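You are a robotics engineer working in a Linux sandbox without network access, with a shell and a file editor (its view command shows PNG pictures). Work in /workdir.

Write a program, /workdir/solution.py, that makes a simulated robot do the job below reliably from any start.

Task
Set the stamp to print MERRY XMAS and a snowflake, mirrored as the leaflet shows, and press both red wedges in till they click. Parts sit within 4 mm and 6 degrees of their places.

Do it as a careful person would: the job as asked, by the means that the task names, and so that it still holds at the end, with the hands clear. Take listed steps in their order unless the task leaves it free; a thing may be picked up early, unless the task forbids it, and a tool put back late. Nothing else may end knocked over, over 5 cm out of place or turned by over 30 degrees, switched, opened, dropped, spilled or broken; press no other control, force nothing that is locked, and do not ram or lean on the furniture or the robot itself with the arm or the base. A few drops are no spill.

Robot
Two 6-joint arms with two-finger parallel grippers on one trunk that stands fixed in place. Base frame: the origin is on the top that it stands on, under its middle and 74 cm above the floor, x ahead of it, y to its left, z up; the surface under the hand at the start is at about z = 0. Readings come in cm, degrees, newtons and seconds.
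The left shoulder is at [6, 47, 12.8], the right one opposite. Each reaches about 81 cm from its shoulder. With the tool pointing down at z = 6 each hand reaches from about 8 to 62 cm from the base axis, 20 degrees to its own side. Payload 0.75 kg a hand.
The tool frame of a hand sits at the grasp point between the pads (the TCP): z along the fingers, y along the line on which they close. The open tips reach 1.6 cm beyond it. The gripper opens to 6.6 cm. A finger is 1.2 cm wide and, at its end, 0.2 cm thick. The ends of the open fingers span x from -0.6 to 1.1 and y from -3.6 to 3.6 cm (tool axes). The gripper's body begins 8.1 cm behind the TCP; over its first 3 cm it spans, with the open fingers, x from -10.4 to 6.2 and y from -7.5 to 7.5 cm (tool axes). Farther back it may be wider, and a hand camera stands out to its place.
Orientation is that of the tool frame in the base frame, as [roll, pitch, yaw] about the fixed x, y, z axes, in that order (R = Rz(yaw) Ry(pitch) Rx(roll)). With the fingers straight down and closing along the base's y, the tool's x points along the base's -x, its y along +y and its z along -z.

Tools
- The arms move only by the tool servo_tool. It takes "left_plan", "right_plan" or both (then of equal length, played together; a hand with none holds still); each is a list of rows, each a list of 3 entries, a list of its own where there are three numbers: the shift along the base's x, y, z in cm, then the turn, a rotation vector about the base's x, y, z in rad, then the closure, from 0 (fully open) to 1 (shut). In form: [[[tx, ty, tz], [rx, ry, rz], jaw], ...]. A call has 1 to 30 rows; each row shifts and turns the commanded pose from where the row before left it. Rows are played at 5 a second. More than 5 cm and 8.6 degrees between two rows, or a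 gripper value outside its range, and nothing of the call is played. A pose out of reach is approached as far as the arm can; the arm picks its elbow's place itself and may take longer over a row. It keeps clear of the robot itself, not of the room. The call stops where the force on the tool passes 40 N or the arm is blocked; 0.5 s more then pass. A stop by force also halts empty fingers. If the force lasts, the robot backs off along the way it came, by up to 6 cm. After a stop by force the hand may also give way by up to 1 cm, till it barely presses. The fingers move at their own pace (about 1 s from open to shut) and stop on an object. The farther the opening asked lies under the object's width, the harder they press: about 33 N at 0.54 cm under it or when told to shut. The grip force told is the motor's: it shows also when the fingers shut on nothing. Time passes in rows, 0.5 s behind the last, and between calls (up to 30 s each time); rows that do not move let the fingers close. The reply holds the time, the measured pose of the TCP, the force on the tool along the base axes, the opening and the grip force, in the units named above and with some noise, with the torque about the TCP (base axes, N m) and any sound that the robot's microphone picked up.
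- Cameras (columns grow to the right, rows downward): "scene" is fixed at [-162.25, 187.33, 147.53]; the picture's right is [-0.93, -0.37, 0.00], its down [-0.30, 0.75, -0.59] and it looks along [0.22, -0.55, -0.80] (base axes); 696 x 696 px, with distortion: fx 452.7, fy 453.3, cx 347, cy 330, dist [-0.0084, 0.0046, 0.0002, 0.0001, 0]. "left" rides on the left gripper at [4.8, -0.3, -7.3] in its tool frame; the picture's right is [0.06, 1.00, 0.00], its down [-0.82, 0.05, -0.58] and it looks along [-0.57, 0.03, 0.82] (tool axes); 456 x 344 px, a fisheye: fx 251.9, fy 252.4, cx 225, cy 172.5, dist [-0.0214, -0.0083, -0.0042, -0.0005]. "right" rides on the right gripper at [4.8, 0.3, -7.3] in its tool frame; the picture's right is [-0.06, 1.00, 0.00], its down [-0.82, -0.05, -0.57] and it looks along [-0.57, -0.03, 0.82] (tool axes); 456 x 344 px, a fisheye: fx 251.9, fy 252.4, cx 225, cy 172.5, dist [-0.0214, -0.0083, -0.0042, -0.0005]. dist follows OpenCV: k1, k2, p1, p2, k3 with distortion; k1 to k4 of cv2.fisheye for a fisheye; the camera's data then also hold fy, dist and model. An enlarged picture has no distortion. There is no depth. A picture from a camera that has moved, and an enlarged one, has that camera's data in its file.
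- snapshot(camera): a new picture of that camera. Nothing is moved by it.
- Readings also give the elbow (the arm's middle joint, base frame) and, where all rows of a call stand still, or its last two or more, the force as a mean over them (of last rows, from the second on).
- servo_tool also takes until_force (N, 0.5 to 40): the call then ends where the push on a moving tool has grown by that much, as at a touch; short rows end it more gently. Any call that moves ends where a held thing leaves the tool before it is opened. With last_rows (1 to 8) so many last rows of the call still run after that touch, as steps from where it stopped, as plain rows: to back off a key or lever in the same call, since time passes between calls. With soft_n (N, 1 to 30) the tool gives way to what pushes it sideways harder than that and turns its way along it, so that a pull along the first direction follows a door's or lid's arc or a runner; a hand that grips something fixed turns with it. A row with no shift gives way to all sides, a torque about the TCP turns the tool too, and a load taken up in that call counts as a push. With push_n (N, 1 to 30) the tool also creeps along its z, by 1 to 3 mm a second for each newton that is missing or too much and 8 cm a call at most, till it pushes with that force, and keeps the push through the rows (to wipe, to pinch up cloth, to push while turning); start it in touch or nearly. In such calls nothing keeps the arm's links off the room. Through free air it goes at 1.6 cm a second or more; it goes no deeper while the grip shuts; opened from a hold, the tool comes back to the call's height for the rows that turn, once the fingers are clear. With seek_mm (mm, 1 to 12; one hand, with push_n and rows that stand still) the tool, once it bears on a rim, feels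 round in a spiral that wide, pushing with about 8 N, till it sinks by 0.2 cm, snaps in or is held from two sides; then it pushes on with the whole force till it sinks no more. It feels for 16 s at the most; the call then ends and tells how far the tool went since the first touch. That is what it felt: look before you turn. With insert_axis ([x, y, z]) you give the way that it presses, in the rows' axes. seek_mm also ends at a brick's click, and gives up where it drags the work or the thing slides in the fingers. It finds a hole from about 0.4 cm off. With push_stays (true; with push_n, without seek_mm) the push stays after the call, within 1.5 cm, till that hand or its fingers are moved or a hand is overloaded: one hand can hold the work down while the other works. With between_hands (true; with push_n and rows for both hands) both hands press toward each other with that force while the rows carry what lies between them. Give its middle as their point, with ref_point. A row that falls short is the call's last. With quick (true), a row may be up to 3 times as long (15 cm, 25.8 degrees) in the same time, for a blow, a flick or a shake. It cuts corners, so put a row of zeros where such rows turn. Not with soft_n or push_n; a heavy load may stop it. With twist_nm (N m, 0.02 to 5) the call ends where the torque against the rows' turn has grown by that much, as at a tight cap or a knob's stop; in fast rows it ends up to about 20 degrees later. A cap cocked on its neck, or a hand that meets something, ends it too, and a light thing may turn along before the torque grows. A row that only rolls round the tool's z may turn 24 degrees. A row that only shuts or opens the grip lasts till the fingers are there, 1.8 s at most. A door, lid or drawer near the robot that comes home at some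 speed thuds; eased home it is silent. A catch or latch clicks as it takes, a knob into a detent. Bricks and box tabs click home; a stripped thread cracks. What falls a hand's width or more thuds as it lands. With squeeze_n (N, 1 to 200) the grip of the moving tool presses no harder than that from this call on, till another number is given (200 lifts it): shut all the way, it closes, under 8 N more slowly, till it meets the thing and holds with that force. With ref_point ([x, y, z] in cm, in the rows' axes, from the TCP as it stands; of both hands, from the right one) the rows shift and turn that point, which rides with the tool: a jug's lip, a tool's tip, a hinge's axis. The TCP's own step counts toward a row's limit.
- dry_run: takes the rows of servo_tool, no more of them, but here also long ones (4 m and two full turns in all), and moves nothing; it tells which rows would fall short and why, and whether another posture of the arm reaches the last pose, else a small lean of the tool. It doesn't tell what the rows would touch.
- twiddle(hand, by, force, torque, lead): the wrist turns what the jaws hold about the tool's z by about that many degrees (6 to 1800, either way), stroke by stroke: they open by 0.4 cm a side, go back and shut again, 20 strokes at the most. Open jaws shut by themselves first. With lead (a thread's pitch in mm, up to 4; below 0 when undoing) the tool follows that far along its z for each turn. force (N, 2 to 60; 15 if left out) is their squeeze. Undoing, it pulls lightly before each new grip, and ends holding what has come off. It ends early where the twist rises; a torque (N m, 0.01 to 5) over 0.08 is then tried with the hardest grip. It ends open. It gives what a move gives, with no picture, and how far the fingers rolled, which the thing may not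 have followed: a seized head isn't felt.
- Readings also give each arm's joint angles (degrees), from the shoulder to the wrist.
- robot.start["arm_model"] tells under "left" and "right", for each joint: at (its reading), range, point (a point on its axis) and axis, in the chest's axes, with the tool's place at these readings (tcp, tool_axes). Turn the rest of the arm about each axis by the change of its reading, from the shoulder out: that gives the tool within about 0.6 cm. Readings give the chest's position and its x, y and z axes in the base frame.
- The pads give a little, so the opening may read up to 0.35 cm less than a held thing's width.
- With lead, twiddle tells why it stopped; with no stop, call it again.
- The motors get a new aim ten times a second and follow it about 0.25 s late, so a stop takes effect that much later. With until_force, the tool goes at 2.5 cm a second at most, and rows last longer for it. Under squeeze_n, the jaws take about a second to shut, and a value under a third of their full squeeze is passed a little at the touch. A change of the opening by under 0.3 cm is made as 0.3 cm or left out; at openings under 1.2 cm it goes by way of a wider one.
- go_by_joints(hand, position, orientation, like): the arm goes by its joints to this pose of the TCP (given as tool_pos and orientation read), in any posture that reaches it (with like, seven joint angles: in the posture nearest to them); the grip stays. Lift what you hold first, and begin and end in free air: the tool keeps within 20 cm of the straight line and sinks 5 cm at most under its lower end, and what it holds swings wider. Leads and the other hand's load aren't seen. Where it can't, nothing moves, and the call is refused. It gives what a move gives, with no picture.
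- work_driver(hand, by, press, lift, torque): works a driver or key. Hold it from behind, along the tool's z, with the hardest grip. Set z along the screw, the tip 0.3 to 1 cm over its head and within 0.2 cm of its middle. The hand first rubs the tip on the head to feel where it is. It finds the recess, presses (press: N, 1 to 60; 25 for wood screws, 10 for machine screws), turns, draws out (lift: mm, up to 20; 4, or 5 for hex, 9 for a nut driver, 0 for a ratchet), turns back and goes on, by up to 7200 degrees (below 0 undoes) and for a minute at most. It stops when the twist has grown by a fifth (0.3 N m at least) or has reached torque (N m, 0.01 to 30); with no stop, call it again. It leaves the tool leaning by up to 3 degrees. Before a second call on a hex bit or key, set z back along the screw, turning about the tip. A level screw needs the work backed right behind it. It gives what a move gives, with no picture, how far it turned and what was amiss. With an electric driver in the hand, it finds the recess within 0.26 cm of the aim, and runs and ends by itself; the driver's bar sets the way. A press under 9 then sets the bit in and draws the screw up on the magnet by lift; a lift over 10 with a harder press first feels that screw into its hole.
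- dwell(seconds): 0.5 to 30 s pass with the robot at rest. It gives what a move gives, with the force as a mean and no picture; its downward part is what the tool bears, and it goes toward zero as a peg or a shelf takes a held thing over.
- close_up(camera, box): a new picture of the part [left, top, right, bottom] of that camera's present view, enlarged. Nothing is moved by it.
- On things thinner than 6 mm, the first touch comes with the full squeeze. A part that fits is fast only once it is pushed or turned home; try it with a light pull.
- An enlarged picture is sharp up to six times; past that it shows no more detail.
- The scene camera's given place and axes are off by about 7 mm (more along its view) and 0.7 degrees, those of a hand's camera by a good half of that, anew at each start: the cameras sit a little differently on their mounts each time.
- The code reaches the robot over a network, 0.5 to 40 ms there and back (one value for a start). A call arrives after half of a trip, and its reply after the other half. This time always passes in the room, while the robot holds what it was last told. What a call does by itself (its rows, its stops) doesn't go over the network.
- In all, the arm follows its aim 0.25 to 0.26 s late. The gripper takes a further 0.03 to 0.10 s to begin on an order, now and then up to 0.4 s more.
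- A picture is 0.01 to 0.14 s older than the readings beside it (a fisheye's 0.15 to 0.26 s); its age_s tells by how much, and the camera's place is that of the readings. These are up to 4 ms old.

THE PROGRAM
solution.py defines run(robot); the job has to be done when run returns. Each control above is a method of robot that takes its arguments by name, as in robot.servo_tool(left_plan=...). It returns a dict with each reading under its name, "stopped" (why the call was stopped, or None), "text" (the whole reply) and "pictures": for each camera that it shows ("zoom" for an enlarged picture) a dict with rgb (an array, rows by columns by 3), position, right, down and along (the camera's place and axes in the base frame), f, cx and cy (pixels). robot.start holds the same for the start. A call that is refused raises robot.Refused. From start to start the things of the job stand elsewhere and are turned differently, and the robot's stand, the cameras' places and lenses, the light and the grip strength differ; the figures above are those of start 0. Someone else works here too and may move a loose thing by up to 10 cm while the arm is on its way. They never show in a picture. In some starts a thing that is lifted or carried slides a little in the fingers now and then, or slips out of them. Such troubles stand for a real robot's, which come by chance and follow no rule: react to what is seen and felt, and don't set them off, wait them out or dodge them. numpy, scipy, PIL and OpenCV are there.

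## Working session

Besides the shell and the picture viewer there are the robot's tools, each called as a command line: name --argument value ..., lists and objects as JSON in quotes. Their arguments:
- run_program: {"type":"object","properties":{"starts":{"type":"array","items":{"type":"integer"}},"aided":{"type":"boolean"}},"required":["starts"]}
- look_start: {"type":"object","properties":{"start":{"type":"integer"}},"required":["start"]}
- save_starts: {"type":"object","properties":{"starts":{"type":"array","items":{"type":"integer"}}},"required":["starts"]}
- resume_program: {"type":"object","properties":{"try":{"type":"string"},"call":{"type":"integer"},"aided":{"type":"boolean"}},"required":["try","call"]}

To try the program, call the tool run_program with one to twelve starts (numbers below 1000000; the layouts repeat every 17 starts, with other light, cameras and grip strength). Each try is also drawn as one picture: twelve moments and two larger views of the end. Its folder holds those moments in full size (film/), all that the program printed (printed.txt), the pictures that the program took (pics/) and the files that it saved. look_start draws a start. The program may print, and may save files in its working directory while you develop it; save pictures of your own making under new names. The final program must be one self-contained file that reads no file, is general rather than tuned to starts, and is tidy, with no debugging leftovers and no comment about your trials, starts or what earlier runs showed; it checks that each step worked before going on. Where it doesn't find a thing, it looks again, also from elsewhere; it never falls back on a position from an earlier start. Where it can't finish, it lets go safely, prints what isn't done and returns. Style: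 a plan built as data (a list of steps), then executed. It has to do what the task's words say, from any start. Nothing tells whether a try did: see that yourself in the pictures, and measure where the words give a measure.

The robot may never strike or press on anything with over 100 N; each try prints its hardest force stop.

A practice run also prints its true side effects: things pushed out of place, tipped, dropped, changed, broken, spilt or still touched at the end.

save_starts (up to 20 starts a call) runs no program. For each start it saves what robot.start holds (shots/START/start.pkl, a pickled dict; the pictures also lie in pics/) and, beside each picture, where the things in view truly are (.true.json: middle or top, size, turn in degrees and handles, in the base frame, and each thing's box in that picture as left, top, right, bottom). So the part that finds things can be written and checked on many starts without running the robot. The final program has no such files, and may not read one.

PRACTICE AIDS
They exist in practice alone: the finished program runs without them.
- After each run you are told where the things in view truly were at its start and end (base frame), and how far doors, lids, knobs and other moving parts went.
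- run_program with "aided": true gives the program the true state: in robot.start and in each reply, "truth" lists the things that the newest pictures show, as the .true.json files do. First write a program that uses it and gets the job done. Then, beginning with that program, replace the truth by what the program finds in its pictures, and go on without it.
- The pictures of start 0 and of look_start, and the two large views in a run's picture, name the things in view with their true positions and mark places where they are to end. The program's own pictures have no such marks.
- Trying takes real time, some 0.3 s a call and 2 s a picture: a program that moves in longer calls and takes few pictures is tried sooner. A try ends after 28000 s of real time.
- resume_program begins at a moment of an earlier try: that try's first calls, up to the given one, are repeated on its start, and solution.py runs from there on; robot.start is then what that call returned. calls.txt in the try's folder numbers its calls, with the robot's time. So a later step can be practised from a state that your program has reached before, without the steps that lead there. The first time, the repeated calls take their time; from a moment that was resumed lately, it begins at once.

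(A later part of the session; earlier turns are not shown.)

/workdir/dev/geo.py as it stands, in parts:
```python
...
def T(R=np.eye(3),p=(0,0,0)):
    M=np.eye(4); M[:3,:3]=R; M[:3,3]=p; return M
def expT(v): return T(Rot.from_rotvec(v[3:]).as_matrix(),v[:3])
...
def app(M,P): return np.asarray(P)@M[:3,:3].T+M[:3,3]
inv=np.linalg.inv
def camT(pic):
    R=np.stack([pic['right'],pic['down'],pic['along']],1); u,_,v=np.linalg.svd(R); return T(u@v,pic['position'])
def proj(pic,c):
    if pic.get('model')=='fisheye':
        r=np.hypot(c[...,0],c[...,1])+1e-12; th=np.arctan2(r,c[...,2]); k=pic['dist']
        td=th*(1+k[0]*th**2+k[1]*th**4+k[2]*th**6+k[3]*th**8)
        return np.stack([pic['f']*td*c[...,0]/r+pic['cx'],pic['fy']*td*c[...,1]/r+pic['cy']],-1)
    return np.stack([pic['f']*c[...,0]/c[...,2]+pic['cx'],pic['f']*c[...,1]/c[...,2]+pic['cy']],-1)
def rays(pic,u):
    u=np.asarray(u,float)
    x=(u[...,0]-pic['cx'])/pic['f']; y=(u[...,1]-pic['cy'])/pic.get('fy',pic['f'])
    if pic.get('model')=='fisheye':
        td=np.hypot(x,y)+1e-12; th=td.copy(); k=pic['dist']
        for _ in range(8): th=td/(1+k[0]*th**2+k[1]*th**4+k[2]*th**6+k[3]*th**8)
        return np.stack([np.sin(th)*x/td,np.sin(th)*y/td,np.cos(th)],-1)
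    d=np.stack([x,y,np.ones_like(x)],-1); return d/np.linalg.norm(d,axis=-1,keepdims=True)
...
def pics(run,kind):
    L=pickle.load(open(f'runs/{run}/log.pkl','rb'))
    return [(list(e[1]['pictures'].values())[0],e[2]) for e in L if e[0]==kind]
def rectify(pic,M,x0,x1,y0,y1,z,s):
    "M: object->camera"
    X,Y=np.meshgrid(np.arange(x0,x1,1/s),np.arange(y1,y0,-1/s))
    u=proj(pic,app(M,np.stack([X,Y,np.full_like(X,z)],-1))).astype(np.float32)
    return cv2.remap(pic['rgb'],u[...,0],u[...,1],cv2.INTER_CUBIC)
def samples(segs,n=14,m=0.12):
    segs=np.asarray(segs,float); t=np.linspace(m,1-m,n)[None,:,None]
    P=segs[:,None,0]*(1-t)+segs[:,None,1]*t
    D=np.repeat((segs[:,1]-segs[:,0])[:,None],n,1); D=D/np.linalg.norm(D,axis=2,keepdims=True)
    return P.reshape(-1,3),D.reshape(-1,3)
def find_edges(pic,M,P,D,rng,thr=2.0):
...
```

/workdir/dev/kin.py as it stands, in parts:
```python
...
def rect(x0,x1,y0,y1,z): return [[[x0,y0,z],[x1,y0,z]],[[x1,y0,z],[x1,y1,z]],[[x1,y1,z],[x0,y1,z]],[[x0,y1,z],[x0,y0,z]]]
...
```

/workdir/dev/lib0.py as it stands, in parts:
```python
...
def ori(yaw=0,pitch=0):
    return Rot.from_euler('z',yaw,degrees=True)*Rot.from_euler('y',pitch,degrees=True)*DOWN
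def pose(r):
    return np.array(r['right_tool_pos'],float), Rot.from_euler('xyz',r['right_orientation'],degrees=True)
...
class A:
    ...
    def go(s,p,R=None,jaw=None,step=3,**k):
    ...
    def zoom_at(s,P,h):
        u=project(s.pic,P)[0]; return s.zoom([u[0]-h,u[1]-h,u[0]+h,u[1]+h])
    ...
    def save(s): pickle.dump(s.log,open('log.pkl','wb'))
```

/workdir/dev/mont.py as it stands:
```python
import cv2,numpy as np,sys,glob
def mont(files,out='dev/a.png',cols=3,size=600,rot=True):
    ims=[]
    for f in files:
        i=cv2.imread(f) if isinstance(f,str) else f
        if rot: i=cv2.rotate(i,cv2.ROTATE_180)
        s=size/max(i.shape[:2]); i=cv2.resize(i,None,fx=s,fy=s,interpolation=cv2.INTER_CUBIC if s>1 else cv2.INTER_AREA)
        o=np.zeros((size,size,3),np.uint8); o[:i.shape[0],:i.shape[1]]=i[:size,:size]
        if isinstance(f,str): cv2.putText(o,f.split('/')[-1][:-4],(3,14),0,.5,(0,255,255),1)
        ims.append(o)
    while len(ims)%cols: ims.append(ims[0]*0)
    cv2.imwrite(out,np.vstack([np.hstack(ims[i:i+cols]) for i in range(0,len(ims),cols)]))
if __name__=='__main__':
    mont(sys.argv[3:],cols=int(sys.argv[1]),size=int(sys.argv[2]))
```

View /workdir/dev/a.png

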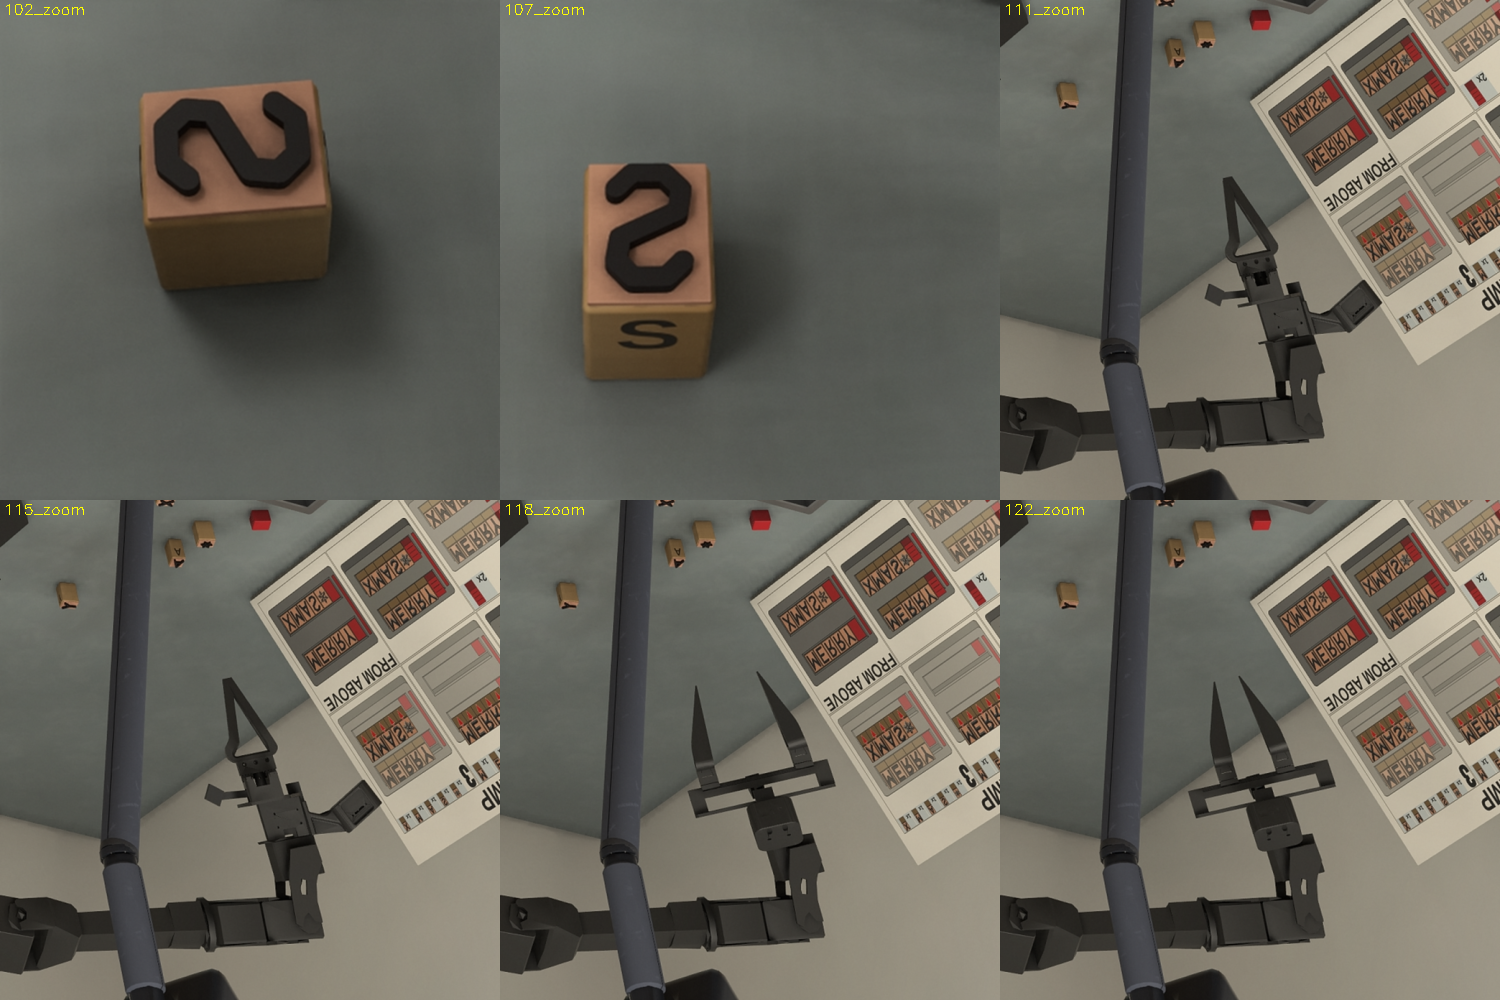

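```bash
cd /workdir
cat > dev/b1.py <<'E'
import sys; sys.path.insert(0,'dev')
from kin import *
np.set_printoptions(precision=3,suppress=True,linewidth=200)
def flake(a,b1,l1,b2,l2,ang):
    S=[]
    for k in range(6):
        t=np.pi/2+k*np.pi/3; d=lambda t:np.array([np.cos(t),np.sin(t)])
        S.append([0*d(t),a*d(t)])
        for b,l in((b1,l1),(b2,l2)):
            for s in(1,-1): S.append([b*d(t),b*d(t)+l*d(t+s*ang)])
    return np.array(S)
def pl(*lines): return np.array([[l[i],l[i+1]] for l in lines for i in range(len(l)-1)],float)
FN={'Y':(lambda a,b,c:pl([(-a,b),(0,c),(a,b)],[(0,c),(0,-b)]),[.5,.72,0]),
 'A':(lambda a,b,c:pl([(-a,-b),(0,b),(a,-b)],[(-a*(b-c)/2/b,c),(a*(b-c)/2/b,c)]),[.5,.72,-.22]),
 'M':(lambda a,b,c:pl([(-a,-b),(-a,b),(0,c),(a,b),(a,-b)]),[.52,.72,-.15]),
 'X':(lambda a,b:pl([(-a,-b),(a,b)],[(-a,b),(a,-b)]),[.46,.72]),
 'E':(lambda a,b,c,d:pl([(-a,b),(d,b),(d,-b),(-a,-b)],[(d,0),(c,0)]),[.42,.72,-.28,.42]),
 'R':(lambda a,b,c,d,e,f,g,h,i:pl([(a,-b),(a,b),(c,b),(d,e),(d,f),(c,g),(a,g)],[(h,g),(i,-b)]),[.42,.72,-.2,-.42,.5,.2,0,-.05,-.45]),
 'S':(lambda a,b,c,d,e,f,g:pl([(-a,d),(-c,b),(c,b),(a,d),(a,e),(f,g),(-f,-g),(-a,-e),(-a,-d),(-c,-b),(c,-b),(a,-d)]),[.42,.72,.2,.52,.3,.25,.13]),
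 '*':(flake,[.64,.25,.17,.44,.17,.8])}
def sdf(S,p):
    a=S[:,0];d=S[:,1]-a; t=np.clip(((p[:,None]-a)*d).sum(2)/(d*d).sum(1),0,1); v=p[:,None]-a-t[...,None]*d
    return np.linalg.norm(v,axis=2).min(1)
def outline(S,w,step=0.07):
    P=[];N=[]
    for a,b in S:
        L=np.linalg.norm(b-a); d=(b-a)/L; n=np.array([-d[1],d[0]])
        for t in np.arange(step/2,L,step):
            for s in(1,-1): P.append(a+t*d+s*w*n); N.append(s*n)
        for c,s in((a,-1),(b,1)):
            for t in np.radians([-60,-20,20,60]): m=s*d*np.cos(t)+n*np.sin(t); P.append(c+w*m); N.append(m)
    P=np.array(P);N=np.array(N); k=sdf(S,P+0.05*N)>w+0.045
    return P[k],N[k]
def boxsil(h,r,c,n=10):
    P=[];D=[];hi=h-r
    for a in range(3):
        b,e=(a+1)%3,(a+2)%3
        for sb in(1,-1):
            for se in(1,-1):
                if (sb*c[b]>hi[b])==(se*c[e]>hi[e]): continue
                p=np.zeros((n,3)); p[:,a]=np.linspace(-.85,.85,n)*hi[a]; p[:,b]=sb*hi[b]; p[:,e]=se*hi[e]
                d=np.eye(3)[a]; m=np.cross(d,p[0]-c); m/=np.linalg.norm(m); m*=np.sign(m@p[0])
                P.append(p+r*m); D.append(np.tile(d,(n,1)))
    return np.vstack(P),np.vstack(D)
st=pickle.load(open('shots/1/start.pkl','rb'))
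import json
TH=json.load(open('shots/1/pics/000_right.true.json'))['things']
B=sorted([t for t in TH if 'block' in t['name']],key=lambda t:t['centre'][1])
Z=pics('006_start1','zoom')[:16]; V=[(Z[i],B[i//2]) for i in range(16)]; Z7=pics('007_start1','zoom'); V+=[(Z7[-2],B[8]),(Z7[-1],B[8])]
out=[];Ms=[]
for (p,r),t in V:
    L='*' if 'snow' in t['name'] else t['name'][7].upper()
    O=T(Rot.from_euler('z',t['yaw'],degrees=True).as_matrix(),t['centre'][:2]+[0]); M=inv(camT(p))@O
    S=FN[L][0](*FN[L][1]); w=.05 if L=='*' else .135
    best=None
    X,Y=np.meshgrid(np.arange(-.75,.75,.025),np.arange(.95,-.95,-.025)); tp=(sdf(S,np.c_[X.ravel(),Y.ravel()])>w).reshape(X.shape).astype(np.float32)
    for dz in np.arange(-1,1.1,.33):
        M1=M@T(p=(0,0,dz)); im=rectify(p,M1,-3,3,-3,3,2.45,40).astype(np.float32); sc=cv2.matchTemplate(im[...,0]-im[...,2],tp,cv2.TM_CCOEFF)
        _,m,_,l=cv2.minMaxLoc(sc); m=cv2.matchTemplate(im[...,0]-im[...,2],tp,cv2.TM_CCOEFF_NORMED)[l[1],l[0]]
        if best is None or m>best[0]: best=(m,M1@T(p=(-3+l[0]/40+.75,3-l[1]/40-.95,0)))
    Ms.append([p,r,L,best[1],O])
gn='hx hy hb r px py zp w wf'.split(); g=np.array([.8,1,2.3,.07,.75,.95,2.35,.135,.055])
LP={k:np.array(v[1],float) for k,v in FN.items()}
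def boxpts(g,c):
    P,D=boxsil(np.array([g[0],g[1],g[2]/2]),g[3],c-[0,0,g[2]/2]); P=P+[0,0,g[2]/2]
    k=P[:,2]<g[2]-0.15
    P2,D2=samples(rect(-g[4],g[4],-g[5],g[5],g[6]),10)
    far=((c-P2)*np.where(abs(D2[:,:1])>.5,[0,1,0],[1,0,0])*np.sign(P2)).sum(1)<0
    return np.vstack([P[k],P2]),np.vstack([D[k],D2])
for it,rng in enumerate((14,8,5,4,3,3)):
    obs=[]
    for p,r,L,M,O in Ms:
        c=inv(M)[:3,3]; P,D=boxpts(g,c); u,n,ok,b=find_edges(p,M,P,D,rng,1.0)
        Q,N=outline(FN[L][0](*LP[L]),g[8] if L=='*' else g[7]); near=((c[:2]-Q)*N).sum(1)>0
        u2,n2,ok2,b2=find_edges(p,M,np.c_[Q,np.where(near,g[6],2.5)],np.c_[-N[:,1],N[:,0],0*N[:,0]],rng,4)
        obs.append((c,u,n,ok,rays(p,u2[ok2]),near[ok2]))
    def one(g,lp,M,k):
        p,r,L,_,O=Ms[k]; c,u,n,ok,ry,near=obs[k]
        P,_=boxpts(g,c)
        if len(P)!=len(u): P=np.resize(P,(len(u),3))
        e=((proj(p,app(M,P))-u)*n).sum(1)[ok]
        I=inv(M); d=ry@I[:3,:3].T; X=I[:3,3]+d*((np.where(near,g[6],2.5)-I[2,3])/d[:,2])[:,None]
        return np.r_[e,(sdf(FN[L][0](*lp[L]),X[:,:2])-(g[8] if L=='*' else g[7]))*p['f']/np.linalg.norm(c)*.5]
    keys=list(LP); cut=np.cumsum([9]+[len(LP[k]) for k in keys])
    def res(v):
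        lp={k:v[cut[i]:cut[i+1]] for i,k in enumerate(keys)}
        return np.concatenate([one(v[:9],lp,Ms[k][3]@expT(v[cut[-1]+6*k:][:6]),k) for k in range(len(Ms))]+[(v[:cut[-1]]-v0[:cut[-1]])*(300 if it<2 else 10),[3000*(v[0]-.8),3000*(v[1]-1)]])
    v0=np.r_[g,np.concatenate([LP[k] for k in keys]),np.zeros(6*len(Ms))]
    s=least_squares(res,v0,loss='soft_l1',f_scale=.5,max_nfev=6); v=s.x
    g=v[:9]; LP={k:v[cut[i]:cut[i+1]] for i,k in enumerate(keys)}
    for k in range(len(Ms)): Ms[k][3]=Ms[k][3]@expT(v[cut[-1]+6*k:][:6])
    print(dict(zip(gn,g.round(3).tolist())),np.median(abs(s.fun)).round(3),flush=True)
print(LP)
pickle.dump(Ms,open('dev/bM.pkl','wb'))
for p,r,L,M,O in Ms:
    im=rectify(p,M,-1.1,1.1,-1.25,1.25,2.5,130)[:,:,::-1].copy(); Q,N=outline(FN[L][0](*LP[L]),g[8] if L=='*' else g[7],.04)
    for q in Q: cv2.circle(im,(int((q[0]+1.1)*130),int((1.25-q[1])*130)),1,(0,255,0),-1)
    out.append(im)
cv2.imwrite('dev/a.png',np.vstack([np.hstack(out[i:i+6]) for i in range(0,18,6)]))
E
time python3 dev/b1.py
```

```text
{'hx': 0.8, 'hy': 1.0, 'hb': 2.3, 'r': 0.051, 'px': 0.758, 'py': 0.967, 'zp': 2.332, 'w': 0.139, 'wf': 0.056} 0.628
{'hx': 0.8, 'hy': 1.014, 'hb': 2.3, 'r': 0.039, 'px': 0.763, 'py': 0.977, 'zp': 2.289, 'w': 0.134, 'wf': 0.058} 0.399
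{'hx': 0.801, 'hy': 1.015, 'hb': 2.3, 'r': 0.038, 'px': 0.764, 'py': 0.979, 'zp': 2.281, 'w': 0.132, 'wf': 0.056} 0.331
{'hx': 0.798, 'hy': 1.015, 'hb': 2.3, 'r': 0.036, 'px': 0.763, 'py': 0.979, 'zp': 2.283, 'w': 0.133, 'wf': 0.055} 0.307
{'hx': 0.791, 'hy': 1.015, 'hb': 2.3, 'r': 0.024, 'px': 0.761, 'py': 0.977, 'zp': 2.281, 'w': 0.132, 'wf': 0.051} 0.25
{'hx': 0.788, 'hy': 1.014, 'hb': 2.3, 'r': 0.014, 'px': 0.76, 'py': 0.976, 'zp': 2.279, 'w': 0.132, 'wf': 0.044} 0.231
{'Y': array([ 0.516,  0.719, -0.002]), 'A': array([ 0.526,  0.723, -0.264]), 'M': array([ 0.522,  0.729, -0.216]), 'X': array([0.46, 0.72]), 'E': array([ 0.408,  0.726, -0.255,  0.421]), 'R': array([ 0.413,  0.75 , -0.19 , -0.434,  0.521,  0.208, -0.006, -0.06 , -0.479]), 'S': array([0.404, 0.73 , 0.202, 0.52 , 0.287, 0.279, 0.133]), '*': array([0.671, 0.265, 0.199, 0.449, 0.145, 0.8  ])}
real	0m26.145s
user	0m29.195s
sys	0m0.388s
```

View /workdir/dev/a.png

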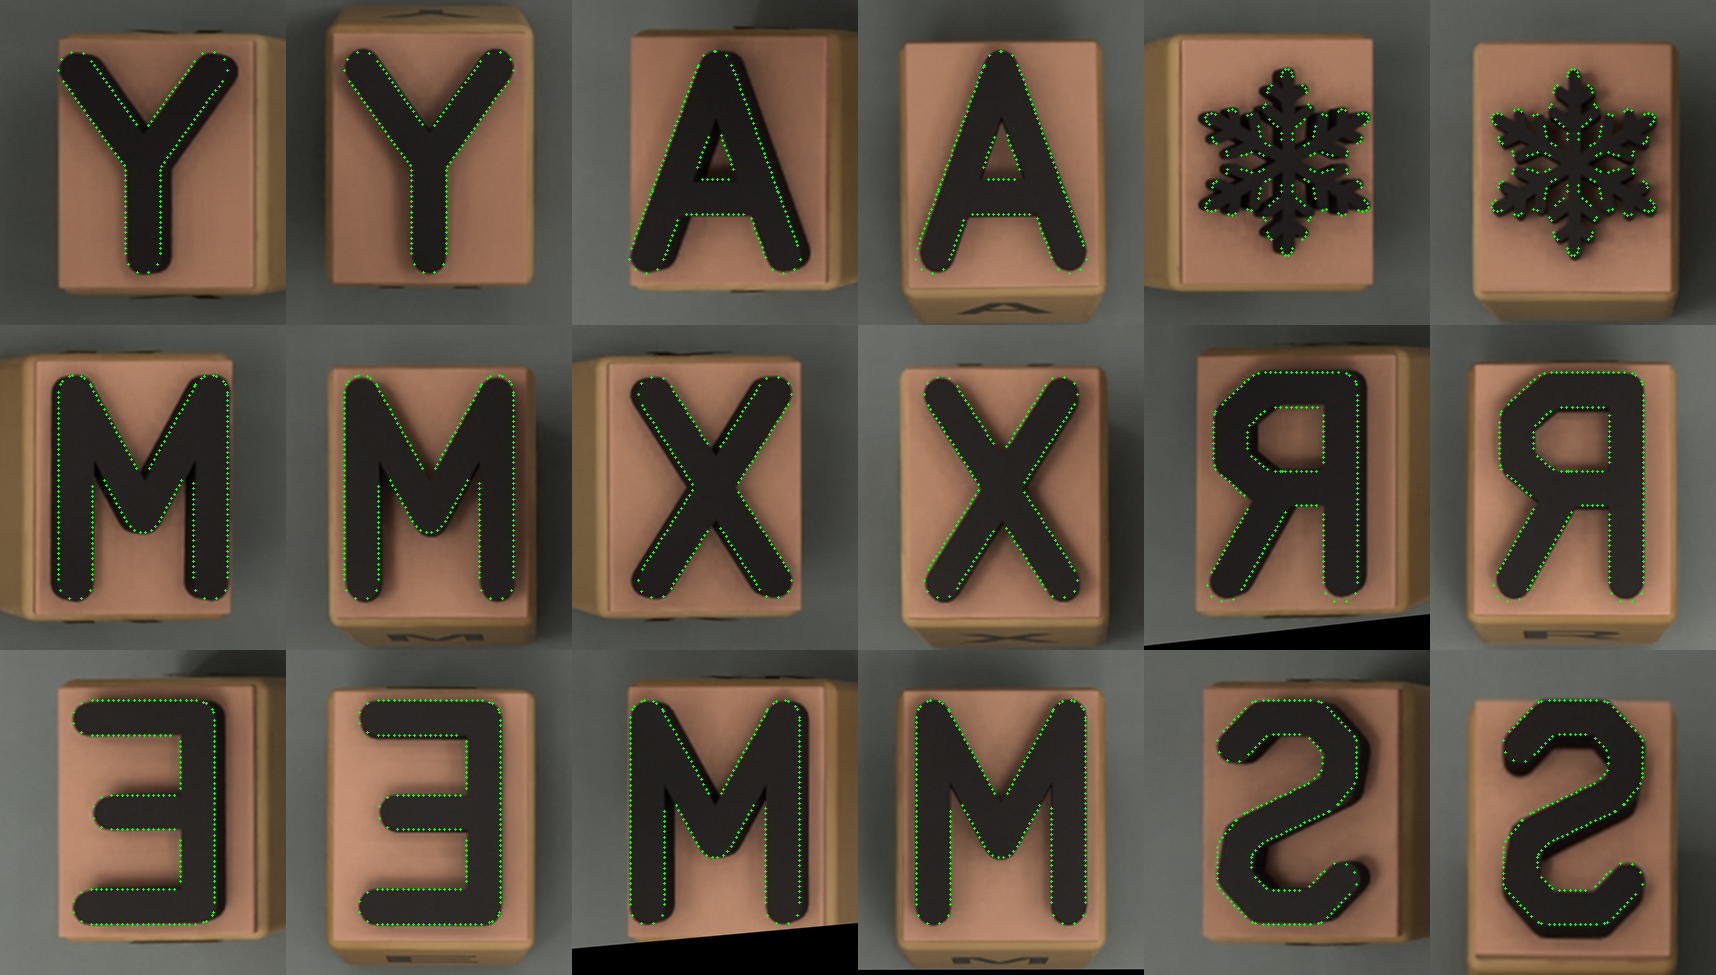

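```bash
cd /workdir; cat dev/lib0.py > solution.py; cat >> solution.py <<'E'
def run(robot):
    a=A(robot)
    rng=np.random.default_rng(1)
    t=[t for t in robot.start['truth'] if 'holder' in t['name']][0]
    H=np.array(t['centre'])+[0,0,.8]
    if a.r['left_tool_pos'][1]<20: robot.servo_tool(left_plan=[[[0,3,0.3],[0,0,0],0]]*14)
    a.go([28,-30,25],ori(0,0))
    n=0; cur=0
    while n<26:
        p=np.array([rng.uniform(12,42),rng.uniform(-52,-2),rng.uniform(7,28)])
        if np.hypot(p[0]-6,p[1]+47)<18 or np.hypot(*p[:2])<22: continue
        az=np.degrees(np.arctan2(p[1]+47,p[0]-6))
        d=H-p; yaw=np.degrees(np.arctan2(d[1],d[0]))+rng.uniform(-30,30)+rng.choice([0,180]); yaw=(yaw-az+180)%360-180
        if abs(yaw)>150: continue
        yaw+=az; pitch=rng.uniform(-20,20); R=ori(yaw,pitch)
        c=p+R.apply([4.8,.3,-7.3]); v=R.inv().apply(H-c); v/=np.linalg.norm(v)
        if not(v@[-.57,-.03,.82]>.8 and -.45<v@[-.82,-.05,-.57]<-.15) or np.linalg.norm(H-c)>36: continue
        if (p+R.apply([-10.4,0,-10]))[0]>50: continue
        p0=a.p.copy()
        a.go((p0+p)/2+[0,0,4],ori((cur+yaw)/2,0)); a.go(p,R); a.go(p); cur=yaw
        a.pic=dict(robot.start['pictures']['right']); q,Q=pose(a.r)
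        a.pic.update(position=q+Q.apply([4.8,.3,-7.3]),right=Q.apply([-.06,1,0]),down=Q.apply([-.82,-.05,-.57]),along=Q.apply([-.57,-.03,.82]))
        a.zoom_at(H,min(110,2300/np.linalg.norm(H-c))); n+=1
    a.save()
E
```

```text
(no output)
```

run_program --starts '[10,14]' --aided true

```text
start 10: the program ran to its end; ended at 110 s after 105 calls; force stops 0; side effects: none; picture: runs/008_start10/film.png
truly, at the start (base frame, cm): type holder middle [30.9, -24.3, 0.8], turned -85.0 degrees; letter m block middle [38.7, -13.6, 1.3], turned 164.0 degrees; letter e block middle [43.0, -13.3, 1.3], turned -95.0 degrees; letter r block middle [31.2, -34.1, 1.3], turned 4.0 degrees; letter y block middle [17.9, -15.7, 1.3], turned -107.0 degrees; letter x block middle [21.3, -23.5, 1.3], turned -166.0 degrees; letter m block middle [37.9, -38.9, 1.3], turned 81.0 degrees; letter a block middle [20.9, -30.2, 1.3], turned -68.0 degrees; letter s block middle [32.2, -9.1, 1.3], turned -122.0 degrees; snowflake block middle [16.2, -35.8, 1.3], turned 5.0 degrees; red wedge middle [42.4, -31.4, 0.7], turned -110.0 degrees; red wedge middle [28.2, -13.6, 0.7], turned 144.0 degrees; thick rainbow tag middle [40.5, 49.3, 2.3], turned -90.0 degrees; rainbow trimmings board middle [34.0, 46.0, 1.1], turned -90.0 degrees; sample card middle [43.5, 27.5, 0.5], turned -90.0 degrees; joy tag leaflet middle [62.6, 27.5, 13.3], turned -90.0 degrees
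truly, at the end (base frame, cm): type holder middle [30.9, -24.3, 0.8], turned -85.0 degrees; letter m block middle [38.7, -13.6, 1.3], turned 164.0 degrees; letter e block middle [43.0, -13.3, 1.3], turned -95.0 degrees; letter r block middle [31.2, -34.1, 1.3], turned 4.0 degrees; letter r block middle [43.2, -21.4, 1.3], turned -121.0 degrees; letter x block middle [21.3, -23.5, 1.3], turned -166.0 degrees; letter m block middle [37.9, -38.9, 1.3], turned 81.0 degrees; letter a block middle [20.9, -30.2, 1.3], turned -68.0 degrees; letter s block middle [32.2, -9.1, 1.3], turned -122.0 degrees; snowflake block middle [16.2, -35.8, 1.3], turned 5.0 degrees; red wedge middle [42.4, -31.4, 0.7], turned -110.0 degrees; red wedge middle [28.2, -13.6, 0.7], turned 144.0 degrees; thick rainbow tag middle [40.5, 49.3, 2.3], turned -90.0 degrees; rainbow trimmings board middle [34.0, 46.0, 1.1], turned -90.0 degrees; sample card middle [43.5, 27.5, 0.5], turned -90.0 degrees; joy tag leaflet middle [62.6, 27.5, 13.3], turned -90.0 degrees
30.86 -12.66  20.83] err [-0.13 -0.38 -0.52] [-1.8  0.2  0.6] None F [-3.6, -5.3, -1.6] w 6.59 0.0 t 82.1
go [ 30.86 -12.66  20.83] err [-0.12 -0.35 -0.51] [-1.9  0.3  0.4] None F [-3.3, -5.0, -2.4] w 6.59 0.0 t 82.8
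2.64 times; it has an f, cx and cy of its own
go [ 28.05 -14.52  21.3 ] err [-0.2   0.1  -0.82] [-2.5  0.2  0.2] None F [3.0, 4.2, 1.8] w 6.59 0.0 t 84.1
go [ 25.24 -16.38  13.78] err [-0.07 -0.09  0.12] [-0.6  0.   0.2] None F [1.4, 0.0, 1.2] w 6.59 0.0 t 85.2
go [ 25.24 -16.38  13.78] err [-0.06 -0.14  0.04] [-0.8  0.   0.2] None F [-0.3, 0.2, 1.5] w 6.59 0.0 t 85.9
1.91 times; it has an f, cx and cy of its own
go [ 29.67 -17.72  21.92] err [-0.23 -0.39 -1.25] [-3.1  0.9  0.8] None F [0.0, -0.1, -2.0] w 6.59 0.0 t 87.3
go [ 34.1  -19.06  22.07] err [-0.35 -0.23 -0.51] [-1.5  0.7  0.9] None F [-3.3, -4.2, -2.6] w 6.59 0.0 t 88.6
go [ 34.1  -19.06  22.07] err [-0.32 -0.23 -0.47] [-1.5  0.7  0.8] None F [-4.1, -3.3, -2.2] w 6.59 0.1 t 89.3
2.23 times; it has an f, cx and cy of its own
go [ 35.27 -22.37  28.18] err [-0.08  0.02 -1.3 ] [-1.   1.1 -0.1] None F [-0.7, 1.1, -2.4] w 6.59 0.0 t 93.7
go [ 36.44 -25.68  26.29] err [-0.03  0.21 -0.6 ] [-0.6  1.7  0. ] None F [3.1, 3.6, 1.9] w 6.59 0.0 t 98.0
go [ 36.44 -25.68  26.29] err [-0.02  0.21 -0.65] [-0.6  1.7  0.1] None F [4.1, 3.6, 2.2] w 6.59 0.2 t 98.7
2.66 times; it has an f, cx and cy of its own
go [ 25.7  -28.2   28.73] err [ 0.14  0.1  -0.27] [0.1 1.2 0.4] None F [3.5, 2.4, 1.9] w 6.59 0.2 t 100.6
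go [ 14.95 -30.72  23.17] err [-0.07 -0.12  0.05] [0.3 0.3 0.3] None F [2.0, 0.5, 2.6] w 6.59 0.1 t 102.8
go [ 14.95 -30.72  23.17] err [-0.07 -0.14  0.02] [0.2 0.2 0.2] None F [2.2, 1.7, 1.7] w 6.59 0.2 t 103.6
2.96 times; it has an f, cx and cy of its own
go [ 23.49 -24.91  26.13] err [-0.47 -0.16 -0.3 ] [-0.   0.9 -0. ] None F [-2.9, -1.7, -3.0] w 6.59 0.1 t 104.9
go [ 32.03 -19.1   21.09] err [-0.21 -0.41 -0.49] [ 0.1  1.2 -0.8] None F [-2.6, -4.0, -1.5] w 6.59 0.0 t 106.2
go [ 32.03 -19.1   21.09] err [-0.12 -0.37 -0.43] [ 0.   1.1 -0.7] None F [-4.3, -4.0, -2.9] w 6.59 0.1 t 107.0
2.17 times; it has an f, cx and cy of its own
go [ 31.42 -27.8   23.82] err [-0.02  0.11 -0.58] [-0.4  1.2  0.2] None F [2.9, 2.7, 1.5] w 6.59 0.0 t 108.3
go [ 30.81 -36.5   18.56] err [-0.03 -0.05 -0.2 ] [-0.1  1.1  0.2] None F [2.7, 0.8, 1.7] w 6.59 0.0 t 109.6
go [ 30.81 -36.5   18.56] err [-0.1   0.01 -0.22] [0.  1.1 0.2] None F [3.3, 1.6, 1.9] w 6.59 0.0 t 110.3
2.50 times; it has an f, cx and cy of its own

start 14: the program ran to its end; ended at 112 s after 106 calls; force stops 0; side effects: none; picture: runs/008_start14/film.png
truly, at the start (base frame, cm): type holder middle [28.6, -26.2, 0.8], turned 100.0 degrees; letter e block middle [46.2, -22.7, 1.3], turned 58.0 degrees; letter r block middle [24.7, -9.4, 1.3], turned 104.0 degrees; letter r block middle [44.6, -33.9, 1.3], turned -146.0 degrees; letter y block middle [22.8, -36.2, 1.3], turned 56.0 degrees; letter x block middle [25.8, -15.6, 1.3], turned 118.0 degrees; letter m block middle [14.5, -35.0, 1.3], turned 171.0 degrees; letter a block middle [38.9, -9.6, 1.3], turned -179.0 degrees; letter s block middle [39.4, -19.4, 1.3], turned -77.0 degrees; snowflake block middle [30.7, -38.3, 1.3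], turned 59.0 degrees; red wedge middle [41.7, -26.0, 0.7], turned 174.0 degrees; red wedge middle [21.2, -13.5, 0.7], turned 144.0 degrees; gold joy topper middle [25.5, 9.0, 2.5], turned -90.0 degrees; thick burgundy tag middle [40.5, 5.7, 2.3], turned -90.0 degrees; burgundy trimmings board middle [34.0, 9.0, 1.1], turned -90.0 degrees; gold jewel middle [33.0, 13.0, 2.5], turned -90.0 degrees
truly, at the end (base frame, cm): type holder middle [28.6, -26.2, 0.8], turned 100.0 degrees; letter m block middle [44.0, -14.6, 1.3], turned -22.0 degrees; letter e block middle [46.2, -22.7, 1.3], turned 58.0 degrees; letter r block middle [24.7, -9.4, 1.3], turned 104.0 degrees; letter r block middle [44.6, -33.9, 1.3], turned -146.0 degrees; letter y block middle [22.8, -36.2, 1.3], turned 56.0 degrees; letter x block middle [25.8, -15.6, 1.3], turned 118.0 degrees; letter m block middle [14.5, -35.0, 1.3], turned 171.0 degrees; letter a block middle [38.9, -9.6, 1.3], turned -179.0 degrees; letter s block middle [39.4, -19.4, 1.3], turned -77.0 degrees; snowflake block middle [30.7, -38.3, 1.3], turned 59.0 degrees; red wedge middle [41.7, -26.0, 0.7], turned 174.0 degrees; red wedge middle [21.2, -13.5, 0.7], turned 144.0 degrees; rainbow trimmings board middle [34.0, 46.0, 1.1], turned -90.0 degrees; thick rainbow tag middle [40.5, 49.3, 2.3], turned -90.0 degrees; gold joy topper middle [25.5, 9.0, 2.5], turned -90.0 degrees
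t 81.7
go [ 30.66 -20.57  27.99] err [-0.2  -0.18 -0.41] [0.4 1.  0.1] None F [-2.4, -3.6, -2.9] w 6.6 0.0 t 82.8
go [ 30.66 -20.57  27.99] err [-0.17 -0.17 -0.36] [ 0.2  1.  -0. ] None F [-2.2, -4.0, -3.1] w 6.6 0.1 t 83.5
2.62 times; it has an f, cx and cy of its own
go [ 28.23 -22.3   24.84] err [-0.09  0.03 -0.36] [-0.9  1.8 -0.1] None F [2.6, 3.3, 2.0] w 6.6 0.1 t 85.6
go [ 25.8  -24.03  13.69] err [ 0.06 -0.46 -0.09] [-1.1  1.9 -1.4] None F [1.9, 2.9, 0.0] w 6.6 0.1 t 87.7
go [ 25.8  -24.03  13.69] err [ 0.03 -0.45 -0.18] [-1.1  1.6 -0.8] None F [1.7, 1.7, 1.0] w 6.6 0.0 t 88.4
1.54 times; it has an f, cx and cy of its own
go [ 26.38 -23.43  19.95] err [-0.26 -0.39 -0.18] [-0.4  1.5  0.8] None F [-2.0, -2.4, -1.3] w 6.6 0.1 t 90.4
go [ 26.95 -22.84  18.22] err [-0.22 -0.47 -0.18] [0.1 1.  0. ] None F [-1.5, -3.5, -0.5] w 6.6 0.0 t 92.3
go [ 26.95 -22.84  18.22] err [-0.22 -0.46 -0.18] [ 0.1  1.  -0.1] None F [-2.2, -3.4, -1.7] w 6.6 0.1 t 93.0
1.89 times; it has an f, cx and cy of its own
go [ 27.83 -29.58  25.43] err [ 0.06  0.03 -0.4 ] [-0.3  1.2 -0.1] None F [0.7, 1.1, 0.1] w 6.6 0.0 t 94.3
go [ 28.71 -36.33  24.65] err [ 0.01 -0.16 -0.05] [ 0.3  1.1 -0.3] None F [3.1, 0.6, 2.0] w 6.6 0.0 t 95.4
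go [ 28.71 -36.33  24.65] err [-0.01 -0.13 -0.04] [ 0.5  1.2 -0. ] None F [2.6, 1.1, 1.8] w 6.6 0.0 t 96.1
2.73 times; it has an f, cx and cy of its own
go [ 31.64 -34.74  29.01] err [-0.21 -0.34 -0.3 ] [ 0.2  1.9 -0.7] None F [-2.1, -0.3, -1.7] w 6.6 0.0 t 97.7
go [ 34.58 -33.15  25.38] err [-0.06 -0.21 -0.01] [-0.3  1.8 -0.5] None F [-0.7, 0.3, 0.7] w 6.6 0.1 t 99.2
go [ 34.58 -33.15  25.38] err [-0.05 -0.19 -0.02] [-0.3  1.8 -0.3] None F [-0.3, 0.2, 1.3] w 6.6 0.0 t 99.9
2.95 times; it has an f, cx and cy of its own
go [ 32.98 -29.51  23.95] err [ 0.16 -0.32  0.1 ] [-0.5  1.6 -0.9] None F [-0.1, 0.2, 2.1] w 6.6 0.0 t 101.0
go [ 31.38 -25.87  14.52] err [-0.03 -0.52  0.11] [-0.9  1.1 -1. ] None F [0.6, -0.4, 1.1] w 6.6 0.1 t 102.3
go [ 31.38 -25.87  14.52] err [-0.02 -0.51  0.02] [-0.9  1.2 -0.8] None F [1.7, -0.6, 1.9] w 6.6 0.1 t 103.0
1.55 times; it has an f, cx and cy of its own
go [ 29.12 -22.41  20.9 ] err [-0.11 -0.44 -0.76] [-0.1  1.4  0.1] None F [-0.2, 0.1, -1.7] w 6.6 0.0 t 107.3
go [ 26.86 -18.94  19.29] err [-0.15 -0.61 -0.1 ] [-1.5 -0.   0.1] None F [-1.5, -3.0, -2.7] w 6.6 0.1 t 111.7
go [ 26.86 -18.94  19.29] err [-0.15 -0.6  -0.09] [-1.5 -0.1 -0. ] None F [-1.6, -3.6, -1.8] w 6.6 0.0 t 112.4
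2.26 times; it has an f, cx and cy of its own
```

```bash
cd /workdir; ls runs; python3 dev/mont.py 9 210 $(ls runs/*start10/pics/*zoom.png | head -18) $(ls runs/*start14/pics/*zoom.png | head -18)
```

```text
002_start1
003_start1
004_start1
005_start1
006_start1
007_start1
008_start10
008_start14
```

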